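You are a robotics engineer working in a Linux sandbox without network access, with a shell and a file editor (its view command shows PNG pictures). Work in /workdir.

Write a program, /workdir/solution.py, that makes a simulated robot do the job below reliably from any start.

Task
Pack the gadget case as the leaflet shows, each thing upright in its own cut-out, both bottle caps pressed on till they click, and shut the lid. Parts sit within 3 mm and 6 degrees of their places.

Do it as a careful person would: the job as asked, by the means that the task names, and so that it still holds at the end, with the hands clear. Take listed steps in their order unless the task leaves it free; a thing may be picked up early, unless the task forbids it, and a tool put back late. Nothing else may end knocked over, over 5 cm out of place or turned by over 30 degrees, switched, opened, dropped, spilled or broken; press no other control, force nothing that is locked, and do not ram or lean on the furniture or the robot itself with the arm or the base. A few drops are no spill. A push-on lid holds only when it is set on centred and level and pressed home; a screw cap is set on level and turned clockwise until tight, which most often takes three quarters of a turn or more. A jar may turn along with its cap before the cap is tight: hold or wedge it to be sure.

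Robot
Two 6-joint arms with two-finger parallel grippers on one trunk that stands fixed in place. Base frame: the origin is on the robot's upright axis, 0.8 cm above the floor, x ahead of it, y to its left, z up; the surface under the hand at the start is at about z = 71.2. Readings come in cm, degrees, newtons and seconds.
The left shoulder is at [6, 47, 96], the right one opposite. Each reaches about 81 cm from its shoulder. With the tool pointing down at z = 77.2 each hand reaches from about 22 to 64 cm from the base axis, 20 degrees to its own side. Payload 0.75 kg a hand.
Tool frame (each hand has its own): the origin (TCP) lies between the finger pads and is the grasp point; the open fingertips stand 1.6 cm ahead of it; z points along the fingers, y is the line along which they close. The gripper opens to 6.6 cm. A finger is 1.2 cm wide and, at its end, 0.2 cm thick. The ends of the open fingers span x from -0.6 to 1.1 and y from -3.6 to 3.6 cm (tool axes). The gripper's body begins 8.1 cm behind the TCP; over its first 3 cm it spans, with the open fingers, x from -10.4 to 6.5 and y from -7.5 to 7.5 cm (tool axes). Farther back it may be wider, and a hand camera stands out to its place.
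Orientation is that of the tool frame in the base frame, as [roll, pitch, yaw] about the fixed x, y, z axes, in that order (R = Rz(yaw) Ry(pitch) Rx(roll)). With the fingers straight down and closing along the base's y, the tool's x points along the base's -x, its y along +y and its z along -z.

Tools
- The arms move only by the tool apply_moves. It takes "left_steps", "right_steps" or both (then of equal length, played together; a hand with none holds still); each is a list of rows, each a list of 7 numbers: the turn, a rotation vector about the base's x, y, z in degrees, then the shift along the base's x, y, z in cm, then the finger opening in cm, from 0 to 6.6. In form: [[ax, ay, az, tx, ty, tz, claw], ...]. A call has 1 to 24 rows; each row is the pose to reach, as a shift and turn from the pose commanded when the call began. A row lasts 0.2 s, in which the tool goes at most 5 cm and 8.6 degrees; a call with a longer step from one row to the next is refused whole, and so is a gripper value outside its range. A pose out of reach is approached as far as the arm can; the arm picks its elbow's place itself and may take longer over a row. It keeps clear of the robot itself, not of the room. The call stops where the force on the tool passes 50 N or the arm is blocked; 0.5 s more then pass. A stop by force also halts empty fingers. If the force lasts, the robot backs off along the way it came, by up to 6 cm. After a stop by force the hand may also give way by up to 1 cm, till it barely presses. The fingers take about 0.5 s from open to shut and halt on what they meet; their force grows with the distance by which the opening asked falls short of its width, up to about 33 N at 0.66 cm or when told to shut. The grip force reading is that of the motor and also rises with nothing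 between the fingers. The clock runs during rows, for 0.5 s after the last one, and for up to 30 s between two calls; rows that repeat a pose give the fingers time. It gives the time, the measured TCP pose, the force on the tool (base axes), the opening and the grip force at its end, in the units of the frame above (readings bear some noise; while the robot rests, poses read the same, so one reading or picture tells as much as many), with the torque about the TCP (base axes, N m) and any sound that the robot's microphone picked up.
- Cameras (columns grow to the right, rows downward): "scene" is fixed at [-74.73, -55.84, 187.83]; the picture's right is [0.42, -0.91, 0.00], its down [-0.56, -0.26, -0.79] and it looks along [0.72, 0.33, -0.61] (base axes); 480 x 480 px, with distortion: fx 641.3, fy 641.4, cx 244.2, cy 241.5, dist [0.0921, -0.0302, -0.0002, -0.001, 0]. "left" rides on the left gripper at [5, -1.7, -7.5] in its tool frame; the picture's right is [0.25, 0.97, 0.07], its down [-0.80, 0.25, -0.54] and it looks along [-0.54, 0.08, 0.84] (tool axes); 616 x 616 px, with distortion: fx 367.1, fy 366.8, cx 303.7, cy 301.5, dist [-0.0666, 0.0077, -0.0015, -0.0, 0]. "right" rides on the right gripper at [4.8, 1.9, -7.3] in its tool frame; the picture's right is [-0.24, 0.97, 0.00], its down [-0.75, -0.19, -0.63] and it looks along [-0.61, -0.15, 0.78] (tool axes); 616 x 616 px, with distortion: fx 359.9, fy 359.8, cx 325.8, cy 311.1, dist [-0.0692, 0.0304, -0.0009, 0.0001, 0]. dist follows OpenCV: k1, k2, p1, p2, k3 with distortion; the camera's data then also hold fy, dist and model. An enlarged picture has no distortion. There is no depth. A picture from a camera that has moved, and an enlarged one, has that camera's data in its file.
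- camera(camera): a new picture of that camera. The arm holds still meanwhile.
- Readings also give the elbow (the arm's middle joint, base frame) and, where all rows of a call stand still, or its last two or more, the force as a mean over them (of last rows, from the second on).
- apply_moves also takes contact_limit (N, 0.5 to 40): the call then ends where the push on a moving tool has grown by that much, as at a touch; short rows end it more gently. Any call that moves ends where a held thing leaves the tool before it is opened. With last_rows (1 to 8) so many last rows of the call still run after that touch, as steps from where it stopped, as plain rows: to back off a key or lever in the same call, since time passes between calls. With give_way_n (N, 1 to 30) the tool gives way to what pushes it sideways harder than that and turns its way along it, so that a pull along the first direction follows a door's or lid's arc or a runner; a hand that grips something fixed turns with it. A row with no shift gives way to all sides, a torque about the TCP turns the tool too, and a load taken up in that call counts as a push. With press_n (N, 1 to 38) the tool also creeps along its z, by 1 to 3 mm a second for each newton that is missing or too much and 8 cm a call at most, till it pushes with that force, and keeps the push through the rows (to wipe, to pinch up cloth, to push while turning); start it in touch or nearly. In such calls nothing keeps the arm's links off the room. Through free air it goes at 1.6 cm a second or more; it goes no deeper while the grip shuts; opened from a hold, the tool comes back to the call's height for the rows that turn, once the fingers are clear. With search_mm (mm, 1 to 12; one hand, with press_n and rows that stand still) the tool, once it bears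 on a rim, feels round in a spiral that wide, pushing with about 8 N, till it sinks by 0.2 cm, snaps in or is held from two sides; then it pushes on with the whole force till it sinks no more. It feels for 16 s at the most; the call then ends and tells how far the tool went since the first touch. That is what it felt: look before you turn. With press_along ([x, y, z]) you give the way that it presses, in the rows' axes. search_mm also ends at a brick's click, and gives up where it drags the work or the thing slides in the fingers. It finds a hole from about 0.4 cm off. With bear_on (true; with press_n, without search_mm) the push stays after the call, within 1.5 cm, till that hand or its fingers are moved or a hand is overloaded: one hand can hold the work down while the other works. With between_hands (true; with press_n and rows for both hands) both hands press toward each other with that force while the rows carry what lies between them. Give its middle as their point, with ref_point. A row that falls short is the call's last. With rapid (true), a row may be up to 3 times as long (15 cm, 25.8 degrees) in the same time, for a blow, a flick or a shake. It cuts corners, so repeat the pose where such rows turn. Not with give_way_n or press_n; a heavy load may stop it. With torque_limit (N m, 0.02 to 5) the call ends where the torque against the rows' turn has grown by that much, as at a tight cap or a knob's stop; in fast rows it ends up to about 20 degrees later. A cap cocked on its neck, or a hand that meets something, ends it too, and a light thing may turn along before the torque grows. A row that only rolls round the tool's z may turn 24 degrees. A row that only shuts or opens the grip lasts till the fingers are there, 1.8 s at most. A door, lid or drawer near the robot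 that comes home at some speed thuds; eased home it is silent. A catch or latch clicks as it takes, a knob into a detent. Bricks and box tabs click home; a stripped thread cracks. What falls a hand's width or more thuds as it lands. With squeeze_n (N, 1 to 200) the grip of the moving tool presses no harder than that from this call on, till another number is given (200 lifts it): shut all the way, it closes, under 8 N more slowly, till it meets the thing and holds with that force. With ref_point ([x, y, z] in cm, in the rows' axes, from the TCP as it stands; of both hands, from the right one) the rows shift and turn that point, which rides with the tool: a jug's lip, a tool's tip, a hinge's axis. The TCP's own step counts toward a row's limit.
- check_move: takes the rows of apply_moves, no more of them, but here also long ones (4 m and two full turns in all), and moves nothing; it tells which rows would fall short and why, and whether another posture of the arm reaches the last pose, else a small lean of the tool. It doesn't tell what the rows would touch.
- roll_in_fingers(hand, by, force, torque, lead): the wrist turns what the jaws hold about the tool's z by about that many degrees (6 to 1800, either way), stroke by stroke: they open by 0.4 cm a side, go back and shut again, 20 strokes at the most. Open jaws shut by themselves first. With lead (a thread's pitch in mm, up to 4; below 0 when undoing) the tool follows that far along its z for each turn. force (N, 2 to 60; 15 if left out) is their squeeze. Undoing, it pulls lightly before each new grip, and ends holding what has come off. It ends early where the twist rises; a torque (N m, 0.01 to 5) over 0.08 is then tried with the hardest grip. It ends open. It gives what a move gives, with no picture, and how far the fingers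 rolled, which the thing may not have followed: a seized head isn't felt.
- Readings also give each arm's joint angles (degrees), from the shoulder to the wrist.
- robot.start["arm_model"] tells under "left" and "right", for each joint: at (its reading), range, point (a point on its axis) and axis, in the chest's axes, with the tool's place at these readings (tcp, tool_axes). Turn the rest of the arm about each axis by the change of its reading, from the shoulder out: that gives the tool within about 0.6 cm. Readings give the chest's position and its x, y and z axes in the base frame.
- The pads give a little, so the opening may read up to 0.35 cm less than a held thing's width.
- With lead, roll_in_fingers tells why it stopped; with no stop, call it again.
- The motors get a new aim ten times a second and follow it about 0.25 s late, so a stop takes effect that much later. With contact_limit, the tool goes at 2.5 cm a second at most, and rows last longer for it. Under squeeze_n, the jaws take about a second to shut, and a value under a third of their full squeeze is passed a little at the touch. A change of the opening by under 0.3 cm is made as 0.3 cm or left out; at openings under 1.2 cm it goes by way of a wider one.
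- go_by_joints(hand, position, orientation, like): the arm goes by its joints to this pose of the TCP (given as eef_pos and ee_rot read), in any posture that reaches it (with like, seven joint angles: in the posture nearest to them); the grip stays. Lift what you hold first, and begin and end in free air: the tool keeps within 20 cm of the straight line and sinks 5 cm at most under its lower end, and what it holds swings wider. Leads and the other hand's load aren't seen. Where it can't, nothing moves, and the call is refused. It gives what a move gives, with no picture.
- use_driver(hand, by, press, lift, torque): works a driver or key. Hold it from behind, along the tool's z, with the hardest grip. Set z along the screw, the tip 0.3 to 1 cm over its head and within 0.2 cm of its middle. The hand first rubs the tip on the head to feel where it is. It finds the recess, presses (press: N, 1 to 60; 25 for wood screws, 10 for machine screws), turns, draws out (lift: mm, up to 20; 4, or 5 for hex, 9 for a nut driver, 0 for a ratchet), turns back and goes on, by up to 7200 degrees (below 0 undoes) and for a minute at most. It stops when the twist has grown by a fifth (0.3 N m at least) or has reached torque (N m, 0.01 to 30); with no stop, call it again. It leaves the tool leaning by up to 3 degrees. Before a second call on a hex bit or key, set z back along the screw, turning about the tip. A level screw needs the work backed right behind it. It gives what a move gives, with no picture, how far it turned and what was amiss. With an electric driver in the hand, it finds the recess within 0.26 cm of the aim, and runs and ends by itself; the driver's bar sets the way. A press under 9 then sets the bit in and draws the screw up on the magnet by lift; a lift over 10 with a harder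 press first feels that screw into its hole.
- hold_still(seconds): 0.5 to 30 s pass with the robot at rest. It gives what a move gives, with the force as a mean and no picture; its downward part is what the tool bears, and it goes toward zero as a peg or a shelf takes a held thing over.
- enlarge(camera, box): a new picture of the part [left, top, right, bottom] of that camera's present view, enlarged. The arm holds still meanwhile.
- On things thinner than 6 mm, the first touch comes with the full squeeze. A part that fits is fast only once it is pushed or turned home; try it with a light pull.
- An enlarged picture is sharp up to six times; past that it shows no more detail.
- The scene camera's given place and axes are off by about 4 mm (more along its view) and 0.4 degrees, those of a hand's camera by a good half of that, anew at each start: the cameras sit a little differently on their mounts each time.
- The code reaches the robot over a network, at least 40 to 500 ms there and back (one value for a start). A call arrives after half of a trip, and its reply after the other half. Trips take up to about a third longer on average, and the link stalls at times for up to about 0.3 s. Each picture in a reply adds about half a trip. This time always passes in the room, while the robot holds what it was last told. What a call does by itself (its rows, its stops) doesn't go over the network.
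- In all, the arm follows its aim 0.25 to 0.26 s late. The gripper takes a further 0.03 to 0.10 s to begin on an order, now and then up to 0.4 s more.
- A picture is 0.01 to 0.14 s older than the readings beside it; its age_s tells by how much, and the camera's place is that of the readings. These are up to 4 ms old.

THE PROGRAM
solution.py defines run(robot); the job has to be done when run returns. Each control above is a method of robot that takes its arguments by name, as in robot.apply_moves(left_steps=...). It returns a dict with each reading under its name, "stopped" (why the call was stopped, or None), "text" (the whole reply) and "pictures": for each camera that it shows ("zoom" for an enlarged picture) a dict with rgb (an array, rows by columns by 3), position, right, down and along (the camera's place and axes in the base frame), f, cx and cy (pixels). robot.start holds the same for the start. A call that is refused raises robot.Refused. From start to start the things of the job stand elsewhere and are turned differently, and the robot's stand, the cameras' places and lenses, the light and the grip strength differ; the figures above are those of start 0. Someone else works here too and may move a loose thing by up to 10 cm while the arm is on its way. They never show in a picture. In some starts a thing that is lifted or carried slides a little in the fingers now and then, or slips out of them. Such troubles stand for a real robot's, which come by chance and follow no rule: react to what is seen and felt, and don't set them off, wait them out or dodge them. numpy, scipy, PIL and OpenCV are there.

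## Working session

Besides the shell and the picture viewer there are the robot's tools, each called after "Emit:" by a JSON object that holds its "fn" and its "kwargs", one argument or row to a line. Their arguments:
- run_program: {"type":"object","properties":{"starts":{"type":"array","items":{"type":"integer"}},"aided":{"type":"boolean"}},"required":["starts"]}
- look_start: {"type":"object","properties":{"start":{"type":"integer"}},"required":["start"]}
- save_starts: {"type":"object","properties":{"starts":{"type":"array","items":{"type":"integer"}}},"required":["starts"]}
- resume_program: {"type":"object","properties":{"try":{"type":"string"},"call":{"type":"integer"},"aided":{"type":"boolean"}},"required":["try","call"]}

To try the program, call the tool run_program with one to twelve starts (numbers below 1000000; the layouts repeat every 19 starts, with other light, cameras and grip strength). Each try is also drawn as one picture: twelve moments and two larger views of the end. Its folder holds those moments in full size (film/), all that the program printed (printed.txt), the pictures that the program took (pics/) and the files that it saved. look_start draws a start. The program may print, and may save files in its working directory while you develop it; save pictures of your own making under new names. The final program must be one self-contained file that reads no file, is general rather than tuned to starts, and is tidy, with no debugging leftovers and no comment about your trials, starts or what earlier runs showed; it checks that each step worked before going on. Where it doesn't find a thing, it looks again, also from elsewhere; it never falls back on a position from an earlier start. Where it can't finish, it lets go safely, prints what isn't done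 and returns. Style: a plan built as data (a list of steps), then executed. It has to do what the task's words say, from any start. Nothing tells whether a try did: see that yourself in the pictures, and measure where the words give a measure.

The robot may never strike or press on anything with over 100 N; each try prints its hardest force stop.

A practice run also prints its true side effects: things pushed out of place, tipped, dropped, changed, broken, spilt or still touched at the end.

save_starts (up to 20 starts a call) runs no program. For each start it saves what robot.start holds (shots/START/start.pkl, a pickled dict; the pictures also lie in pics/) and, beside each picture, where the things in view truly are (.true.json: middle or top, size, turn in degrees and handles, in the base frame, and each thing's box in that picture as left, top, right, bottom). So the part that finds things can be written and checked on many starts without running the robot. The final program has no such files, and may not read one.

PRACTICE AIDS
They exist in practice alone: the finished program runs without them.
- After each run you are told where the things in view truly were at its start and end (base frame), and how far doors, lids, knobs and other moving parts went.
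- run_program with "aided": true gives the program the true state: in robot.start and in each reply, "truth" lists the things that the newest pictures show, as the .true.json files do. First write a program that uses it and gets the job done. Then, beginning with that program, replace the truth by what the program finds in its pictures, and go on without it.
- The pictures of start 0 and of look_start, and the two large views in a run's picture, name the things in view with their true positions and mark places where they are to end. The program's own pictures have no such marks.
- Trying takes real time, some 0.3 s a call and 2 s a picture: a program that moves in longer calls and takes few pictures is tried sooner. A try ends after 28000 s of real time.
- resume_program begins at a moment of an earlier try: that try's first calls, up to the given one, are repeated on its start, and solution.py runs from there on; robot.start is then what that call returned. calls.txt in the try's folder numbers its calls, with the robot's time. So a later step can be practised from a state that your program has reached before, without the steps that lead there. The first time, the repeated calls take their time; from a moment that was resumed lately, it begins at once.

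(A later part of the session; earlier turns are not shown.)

Emit:
{"fn": "run_program", "kwargs": {
  "starts": [59,60,61,62,63,64],
  "aided": true
}}

```text
start 59: the program ran to its end; ended at 2120 s after 807 calls; force stops 0; side effects: none; picture: runs/032_start59/film.png
truly, at the start (base frame, cm): gadget case middle [46.3, 5.3, 73.8], turned -85.0 degrees; foam insert middle [61.5, -22.6, 73.8], turned 98.0 degrees; mini battery bank middle [45.8, -16.4, 73.0], turned 58.0 degrees; folding charger middle [35.0, 28.0, 73.1], turned -156.0 degrees; fast charger middle [40.5, 46.0, 73.1], turned -110.0 degrees; travel mouse middle [47.5, 49.2, 73.2], turned -131.0 degrees; cologne bottle middle [51.2, -22.4, 75.0], turned -15.0 degrees; lip balm middle [49.8, -30.1, 75.0], turned -113.0 degrees; travel adaptor middle [29.7, 42.0, 74.3], turned 91.0 degrees; mini flashlight middle [51.6, 38.1, 75.1], turned 139.0 degrees; body mist bottle middle [39.9, 38.4, 74.8], turned 0.0 degrees; earbud case middle [50.5, 32.2, 73.0], turned -172.0 degrees; card reader middle [42.3, -21.4, 72.9], turned -30.0 degrees; cable reel middle [32.3, 37.2, 73.0], turned 64.0 degrees; mint tin middle [41.1, 29.2, 72.9], turned -49.0 degrees; cologne cap middle [43.5, -37.5, 72.7], turned 99.0 degrees
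truly, at the end (base frame, cm): gadget case middle [45.5, 5.5, 73.8], turned -84.0 degrees; cable reel middle [42.2, 0.8, 76.5], turned 134.0 degrees; near headboard cupboard flap middle [36.1, 67.7, 96.9], turned to -0.0 degrees (shut 0.0, open 90.0); pocket zip middle [52.1, -52.4, 81.6], slid to 0.0 (shut 0.0, open 31.0); beige goods tray middle [41.5, 37.9, 72.1], turned -78.0 degrees; lens cloth middle [22.8, 77.8, 113.6], its own corners [[13.1, 82.4, 113.9], [18.1, 68.6, 113.6], [32.0, 73.3, 113.9], [27.0, 87.1, 113.6]], 100% lying open; phone stand arm middle [38.9, 76.5, 115.2], turned to -0.0 degrees (shut 0.0, open 70.0); folding phone stand middle [38.7, 77.6, 114.2], turned -80.0 degrees
truly, parts that move: near headboard cupboard flap turns from 0 (shut) to 90 (open) degrees: -0 at the start, -0 to -0 on the way, -0 at the end; pocket zip slides from 0 (shut) to 310 (open) mm: 0 at the start, 0 to 0 on the way, 0 at the end; phone stand arm turns from 0 (shut) to 70 (open) degrees: -0 at the start, -0 to -0 on the way, -0 at the end
166 fast charger OUT | 215 adaptor OUT | 416 blue cap OUT | 537 insert OUT | 588 earbud case OUT | 625 earbud case lies another way t | 695 cable reel OUT
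calls 808 pics 210 real 2352 cpu 329 mem 629

start 60: the program ran to its end; ended at 2868 s after 842 calls; force stops 0; side effects: none; picture: runs/032_start60/film.png
truly, at the start (base frame, cm): gadget case middle [41.2, -9.6, 73.9], turned -83.0 degrees; foam insert middle [49.7, -42.0, 73.8], turned 87.0 degrees; mini battery bank middle [35.4, -31.4, 73.0], turned 79.0 degrees; folding charger middle [37.8, 18.2, 73.1], turned 50.0 degrees; fast charger middle [45.7, 33.3, 73.1], turned 13.0 degrees; travel mouse middle [55.6, 30.4, 73.2], turned -42.0 degrees; cologne bottle middle [38.6, -41.8, 75.0], turned 84.0 degrees; lip balm middle [37.2, -46.3, 75.0], turned -46.0 degrees; travel adaptor middle [41.4, 31.1, 74.3], turned -66.0 degrees; mini flashlight middle [56.7, 23.5, 75.1], turned -172.0 degrees; body mist bottle middle [49.5, 21.7, 74.8], turned -59.0 degrees; earbud case middle [54.4, 13.0, 73.0], turned -12.0 degrees; card reader middle [30.4, -36.4, 72.8], turned -142.0 degrees; cable reel middle [41.1, 23.7, 73.0], turned 74.0 degrees; mint tin middle [47.1, 16.0, 72.8], turned -107.0 degrees; cologne cap middle [28.8, -52.9, 72.7], turned -163.0 degrees
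truly, at the end (base frame, cm): gadget case middle [60.5, -19.5, 73.9], turned -143.0 degrees; foam insert middle [40.5, -44.1, 73.8], turned -153.0 degrees; mini battery bank middle [64.8, -11.5, 73.2], turned -143.0 degrees; folding charger middle [60.4, -14.8, 73.3], turned -143.0 degrees; fast charger middle [56.4, -17.8, 73.3], turned -143.0 degrees; travel mouse middle [51.9, -21.2, 73.4], turned -142.0 degrees; cologne bottle middle [71.1, -17.8, 75.2], turned -167.0 degrees; lip balm middle [67.3, -20.6, 75.2], turned -151.0 degrees; travel adaptor middle [63.7, -23.4, 74.5], turned 37.0 degrees; mini flashlight middle [59.9, -26.2, 75.3], turned -39.0 degrees; body mist bottle middle [56.1, -29.0, 75.0], turned -143.0 degrees; earbud case middle [54.6, 13.0, 73.0], turned -12.0 degrees; card reader middle [29.4, -40.2, 72.8], turned -150.0 degrees; cable reel middle [41.2, 23.8, 73.0], turned 74.0 degrees; mint tin middle [47.2, 16.0, 72.8], turned -108.0 degrees; cologne cap middle [71.1, -17.8, 77.9], turned 65.0 degrees
Stopped because the case is not to be seen. Not done:
104 mouse OUT | 158 folding charger OUT | 209 fast charger OUT | 241 mist bottle OUT | 296 fast charger has slid in finge | 412 flashlight OUT | 472 case had to be found again | 475 lip balm lies another way than | 490 blue cap OUT | 549 gold cap OUT | 598 something is in way of right h | 602 insert is not where it was | 625 case is not to be seen | 638 insert OUT | 654 case is not to be seen | 686 case is not to be seen | 703 case is not to be seen | 720 case is not to be seen | 738 case is not to be seen | 755 case is not to be seen | 772 case is not to be seen | 789 case is not to be seen | 806 case is not to be seen | 823 case is not to be seen | 823 case is not to be seen | 830 insert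 h
calls 843 pics 249 real 3311 cpu 665 mem 699

start 61: the program ran to its end; ended at 3555 s after 1310 calls; force stops 0; side effects: none; picture: runs/032_start61/film.png
truly, at the start (base frame, cm): gadget case middle [47.3, 3.4, 73.7], turned -90.0 degrees; foam insert middle [51.7, -28.4, 73.6], turned 86.0 degrees; mini battery bank middle [37.7, -17.5, 72.8], turned 4.0 degrees; folding charger middle [39.8, 24.3, 72.9], turned -44.0 degrees; fast charger middle [48.3, 44.5, 72.9], turned 28.0 degrees; travel mouse middle [55.2, 41.7, 73.0], turned 143.0 degrees; cologne bottle middle [56.0, 32.4, 74.9], turned 95.0 degrees; lip balm middle [43.9, -32.4, 74.9], turned 98.0 degrees; travel adaptor middle [41.1, -24.2, 74.2], turned 102.0 degrees; mini flashlight middle [41.1, 44.3, 75.0], turned -32.0 degrees; body mist bottle middle [48.9, 36.5, 74.7], turned 40.0 degrees; earbud case middle [54.4, 24.7, 72.8], turned -140.0 degrees; card reader middle [35.3, -25.4, 72.6], turned -79.0 degrees; cable reel middle [38.0, 36.0, 72.8], turned -118.0 degrees; mint tin middle [45.7, 27.1, 72.6], turned -176.0 degrees; cologne cap middle [33.7, -40.0, 72.5], turned 159.0 degrees
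truly, at the end (base frame, cm): gadget case middle [47.1, 3.4, 73.7], turned -89.0 degrees; foam insert middle [42.9, 3.4, 77.0], turned -89.0 degrees; travel adaptor middle [52.2, 3.8, 74.4], turned -89.0 degrees; mini flashlight middle [52.3, -1.1, 75.2], turned 38.0 degrees; card reader middle [42.8, 7.3, 76.4], turned -90.0 degrees; cable reel middle [42.9, -1.4, 76.5], turned -111.0 degrees; pocket zip middle [38.1, -54.4, 81.3], slid to 0.0 (shut 0.0, open 31.0); near headboard cupboard flap middle [49.0, 66.2, 96.6], turned to -0.0 degrees (shut 0.0, open 90.0); mobile phone middle [49.1, -58.3, 80.0], turned -89.0 degrees; cream goods tray middle [43.6, -27.9, 71.8], turned -94.0 degrees; lens cloth middle [38.2, 79.0, 113.3], its own corners [[29.8, 85.6, 113.6], [31.6, 71.0, 113.3], [46.2, 72.5, 113.6], [44.4, 87.2, 113.3]], 100% lying open; beige goods tray middle [48.0, 34.4, 71.8], turned -91.0 degrees; carry handle middle [34.5, -68.0, 73.0], turned to -0.0 degrees (shut 0.0, open 85.0); phone stand arm middle [53.6, 74.1, 114.9], turned to -0.0 degrees (shut 0.0, open 70.0); folding phone stand middle [53.7, 75.3, 114.0], turned -93.0 degrees
truly, parts that move: pocket zip slides from 0 (shut) to 310 (open) mm: 0 at the start, 0 to 0 on the way, 0 at the end; near headboard cupboard flap turns from 0 (shut) to 90 (open) degrees: -0 at the start, -0 to -0 on the way, -0 at the end; carry handle turns from 0 (shut) to 85 (open) degrees: -0 at the start, -0 to -0 on the way, -0 at the end; phone stand arm turns from 0 (shut) to 70 (open) degrees: -0 at the start, -0 to -0 on the way, -0 at the end
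70 battery bank is not where it wa | 201 mist bottle OUT | 411 gold cap OUT | 549 gold cap is not where it was | 994 fingers did not close on gold  | 1048 insert OUT | 1097 earbud case OUT | 1145 mint tin OUT | 1228 cable reel OUT
calls 1311 pics 401 real 3880 cpu 785 mem 747

start 62: the program ran to its end; ended at 2048 s after 766 calls; force stops 0; side effects: none; picture: runs/032_start62/film.png
truly, at the start (base frame, cm): gadget case middle [46.3, 1.3, 73.6], turned -97.0 degrees; foam insert middle [56.4, -30.8, 73.6], turned 90.0 degrees; mini battery bank middle [40.8, -23.2, 72.8], turned -49.0 degrees; folding charger middle [38.8, 25.5, 72.9], turned -54.0 degrees; fast charger middle [44.8, 44.8, 72.9], turned 129.0 degrees; travel mouse middle [57.3, 42.2, 73.0], turned -166.0 degrees; cologne bottle middle [58.4, 32.1, 74.8], turned 27.0 degrees; lip balm middle [45.7, -36.4, 74.8], turned -55.0 degrees; travel adaptor middle [45.0, -30.1, 74.2], turned 72.0 degrees; mini flashlight middle [36.8, 44.1, 74.9], turned -18.0 degrees; body mist bottle middle [49.4, 31.7, 74.6], turned 48.0 degrees; earbud case middle [55.1, 25.8, 72.8], turned -128.0 degrees; card reader middle [36.7, -29.9, 72.6], turned 51.0 degrees; cable reel middle [38.0, 35.5, 72.7], turned 90.0 degrees; mint tin middle [47.3, 27.3, 72.6], turned -126.0 degrees; cologne cap middle [39.5, -39.6, 72.5], turned 109.0 degrees
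truly, at the end (base frame, cm): gadget case middle [46.1, 1.3, 73.6], turned -98.0 degrees; cable reel middle [41.5, -2.6, 76.4], turned -107.0 degrees; pocket zip middle [40.3, -57.2, 81.3], slid to -0.0 (shut 0.0, open 31.0); near headboard cupboard flap middle [48.5, 63.7, 96.6], turned to -0.0 degrees (shut 0.0, open 90.0); lens cloth middle [37.5, 76.2, 113.3], its own corners [[28.9, 82.7, 113.5], [31.0, 68.1, 113.3], [45.6, 70.0, 113.6], [43.5, 84.5, 113.3]], 100% lying open; mobile phone middle [51.4, -60.8, 79.9], turned -87.0 degrees; beige goods tray middle [47.3, 33.8, 71.8], turned -91.0 degrees; cream goods tray middle [48.6, -31.2, 71.8], turned -86.0 degrees; phone stand arm middle [52.9, 71.6, 115.0], turned to -0.0 degrees (shut 0.0, open 70.0); folding phone stand middle [53.0, 72.9, 114.0], turned -92.0 degrees; carry handle middle [37.1, -70.8, 72.9], turned to -0.0 degrees (shut 0.0, open 85.0)
truly, parts that move: pocket zip slides from 0 (shut) to 310 (open) mm: -0 at the start, -0 to -0 on the way, -0 at the end; near headboard cupboard flap turns from 0 (shut) to 90 (open) degrees: -0 at the start, -0 to -0 on the way, -0 at the end; phone stand arm turns from 0 (shut) to 70 (open) degrees: -0 at the start, -0 to -0 on the way, -0 at the end; carry handle turns from 0 (shut) to 85 (open) degrees: -0 at the start, -0 to -0 on the way, -0 at the end
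76 battery bank OUT | 160 mouse OUT | 218 mist bottle OUT | 327 flashlight OUT | 422 gold cap OUT | 500 insert OUT | 546 earbud case OUT | 589 mint tin OUT | 659 card reader has slid in finger | 681 cable reel OUT
calls 767 pics 205 real 2254 cpu 392 mem 847

start 63: the program ran to its end; ended at 2050 s after 711 calls; force stops 0; side effects: pack balm was dropped, not set down; picture: runs/032_start63/film.png
truly, at the start (base frame, cm): gadget case middle [50.0, 2.8, 75.3], turned -98.0 degrees; foam insert middle [62.1, -28.7, 75.2], turned 91.0 degrees; mini battery bank middle [46.6, -16.6, 74.5], turned -132.0 degrees; folding charger middle [45.1, 24.2, 74.6], turned 90.0 degrees; fast charger middle [57.7, 41.4, 74.6], turned 90.0 degrees; travel mouse middle [66.4, 42.1, 74.7], turned 88.0 degrees; cologne bottle middle [46.2, 40.3, 76.4], turned 140.0 degrees; lip balm middle [52.8, -31.4, 76.4], turned -22.0 degrees; travel adaptor middle [51.5, -22.2, 75.8], turned 51.0 degrees; mini flashlight middle [68.0, 31.4, 76.5], turned -153.0 degrees; body mist bottle middle [55.8, 33.9, 76.3], turned -36.0 degrees; earbud case middle [62.8, 21.6, 74.5], turned 171.0 degrees; card reader middle [43.2, -22.7, 74.3], turned 20.0 degrees; cable reel middle [45.5, 34.7, 74.4], turned 120.0 degrees; mint tin middle [52.2, 23.8, 74.3], turned -86.0 degrees; cologne cap middle [40.8, -35.8, 74.1], turned -72.0 degrees
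truly, at the end (base frame, cm): gadget case middle [50.5, 2.2, 75.3], turned -97.0 degrees; foam insert middle [62.1, -28.7, 75.2], turned 91.0 degrees; mini battery bank middle [47.5, 11.0, 74.6], turned -97.0 degrees; folding charger middle [46.8, 5.5, 74.7], turned -97.0 degrees; fast charger middle [46.2, 0.5, 74.7], turned -98.0 degrees; travel mouse middle [45.5, -5.1, 74.8], turned -97.0 degrees; cologne bottle middle [56.5, 11.0, 76.6], turned -168.0 degrees; lip balm middle [50.4, 4.5, 75.5], turned -7.0 degrees; travel adaptor middle [55.3, 1.9, 76.0], turned 83.0 degrees; mini flashlight middle [54.8, -2.9, 76.7], turned -169.0 degrees; body mist bottle middle [54.2, -7.7, 76.4], turned -97.0 degrees; earbud case middle [62.8, 21.6, 74.5], turned 171.0 degrees; card reader middle [43.2, -22.7, 74.3], turned 20.0 degrees; cable reel middle [45.5, 34.7, 74.4], turned 120.0 degrees; mint tin middle [52.2, 23.8, 74.3], turned -86.0 degrees; cologne cap middle [40.8, -35.8, 74.1], turned -72.0 degrees
Stopped because no arm can take the lip balm to its place. Not done:
94 fast charger OUT | 131 fast charger is not where it w | 200 battery bank OUT | 268 mouse OUT | 392 mist bottle OUT | 494 lip balm OUT | 512 no arm can take lip balm to it | 512 no arm can take lip balm to it | 518 no arm can take lip balm to it | 540 no arm can take lip balm to it | 567 no arm can take lip balm to it | 591 no arm can take lip balm to it | 614 no arm can take lip balm to it | 636 no arm can take lip balm to it | 660 no arm can take lip balm to it | 683 no arm can take lip balm to it | 707 no arm can take lip balm to it | 707 no arm can take lip balm to it
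calls 712 pics 204 real 2246 cpu 452 mem 827

start 64: the program ran to its end; ended at 2833 s after 854 calls; force stops 0; side effects: none; picture: runs/032_start64/film.png
truly, at the start (base frame, cm): gadget case middle [45.8, 6.9, 75.2], turned -105.0 degrees; foam insert middle [50.9, -25.4, 75.1], turned 82.0 degrees; mini battery bank middle [39.1, -16.0, 74.3], turned -78.0 degrees; folding charger middle [43.2, 30.4, 74.4], turned 81.0 degrees; fast charger middle [51.0, 45.7, 74.4], turned -19.0 degrees; travel mouse middle [61.0, 42.3, 74.5], turned 104.0 degrees; cologne bottle middle [42.8, -25.9, 76.3], turned 155.0 degrees; lip balm middle [42.0, -30.5, 76.3], turned 149.0 degrees; travel adaptor middle [42.6, 47.0, 75.6], turned 72.0 degrees; mini flashlight middle [59.6, 35.5, 76.4], turned -21.0 degrees; body mist bottle middle [51.8, 36.6, 76.1], turned -75.0 degrees; earbud case middle [58.7, 29.4, 74.3], turned -174.0 degrees; card reader middle [36.6, -25.5, 74.1], turned -47.0 degrees; cable reel middle [45.2, 37.2, 74.2], turned 111.0 degrees; mint tin middle [49.9, 29.8, 74.1], turned -25.0 degrees; cologne cap middle [33.7, -32.8, 74.0], turned -20.0 degrees
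truly, at the end (base frame, cm): gadget case middle [46.0, 6.6, 75.2], turned -105.0 degrees; foam insert middle [50.9, -25.4, 75.1], turned 82.0 degrees; mini battery bank middle [44.3, 16.1, 74.5], turned -105.0 degrees; folding charger middle [41.9, 30.4, 74.4], turned 74.0 degrees; fast charger middle [51.0, 45.7, 74.4], turned -19.0 degrees; travel mouse middle [36.0, -17.8, 77.1], turned 34.0 degrees; cologne bottle middle [42.8, -25.9, 76.3], turned 155.0 degrees; lip balm middle [42.0, -30.5, 76.3], turned 149.0 degrees; travel adaptor middle [42.5, 47.1, 75.6], turned 71.0 degrees; mini flashlight middle [59.6, 35.5, 76.4], turned -21.0 degrees; body mist bottle middle [51.8, 36.6, 76.1], turned -75.0 degrees; earbud case middle [59.9, 28.5, 74.3], turned -169.0 degrees; card reader middle [36.6, -25.5, 74.1], turned -47.0 degrees; cable reel middle [45.0, 37.4, 74.2], turned 111.0 degrees; mint tin middle [46.6, 32.5, 74.1], turned 39.0 degrees; cologne cap middle [33.7, -32.8, 74.0], turned -20.0 degrees
Stopped because no arm can take the mouse to its place. Not done:
79 battery bank OUT | 146 mouse OUT | 276 case had to be found again | 281 mouse has slid in fingers | 373 no arm can take mouse to its p | 398 no arm can take mouse to its p | 668 no arm can take mouse to its p | 690 no arm can take mouse to its p | 712 no arm can take mouse to its p | 772 no arm can take mouse to its p | 795 no arm can take mouse to its p | 840 no arm can take mouse to its p
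calls 855 pics 272 real 3294 cpu 1025 mem 765
```

```bash
cd /workdir && ls && wc -l src/*
```

```text
an1.py
an2.py
an3.py
build.sh
cache
cal_case.py
dev.py
e1.py
e2.py
e3.py
e4.py
e5.py
e6.py
ed.py
ends.py
geo.py
inject.py
kin_fit.py
lib0.py
n.sh
off.py
pics
rec.py
replay.py
runs
shapefit.py
shots
show.py
solution.py
src
src_021
start0
t1.py
t10.py
t11.py
t12.py
t13.py
t14.py
t15.py
t16.py
t2.py
t20.py
t21.py
t22.py
t23.py
t24.py
t25.py
t26.py
t27.py
t28.py
t29.py
t3.py
t30.py
t31.py
t32.py
t33.py
t34.py
t35.py
t36.py
t37.py
t38.py
t39.py
t4.py
t5.py
t6.py
t7.py
t8.py
t9.py
tmp
tr.py
util.py
verify.py
x1.py
   153 src/a_geometry.py
   355 src/b_bodies.py
   280 src/c_vision.py
   348 src/d_arm.py
   130 src/e_space.py
   414 src/f_scene.py
   215 src/g_plan.py
   296 src/h_job.py
    29 src/z_run.py
  2220 total
```

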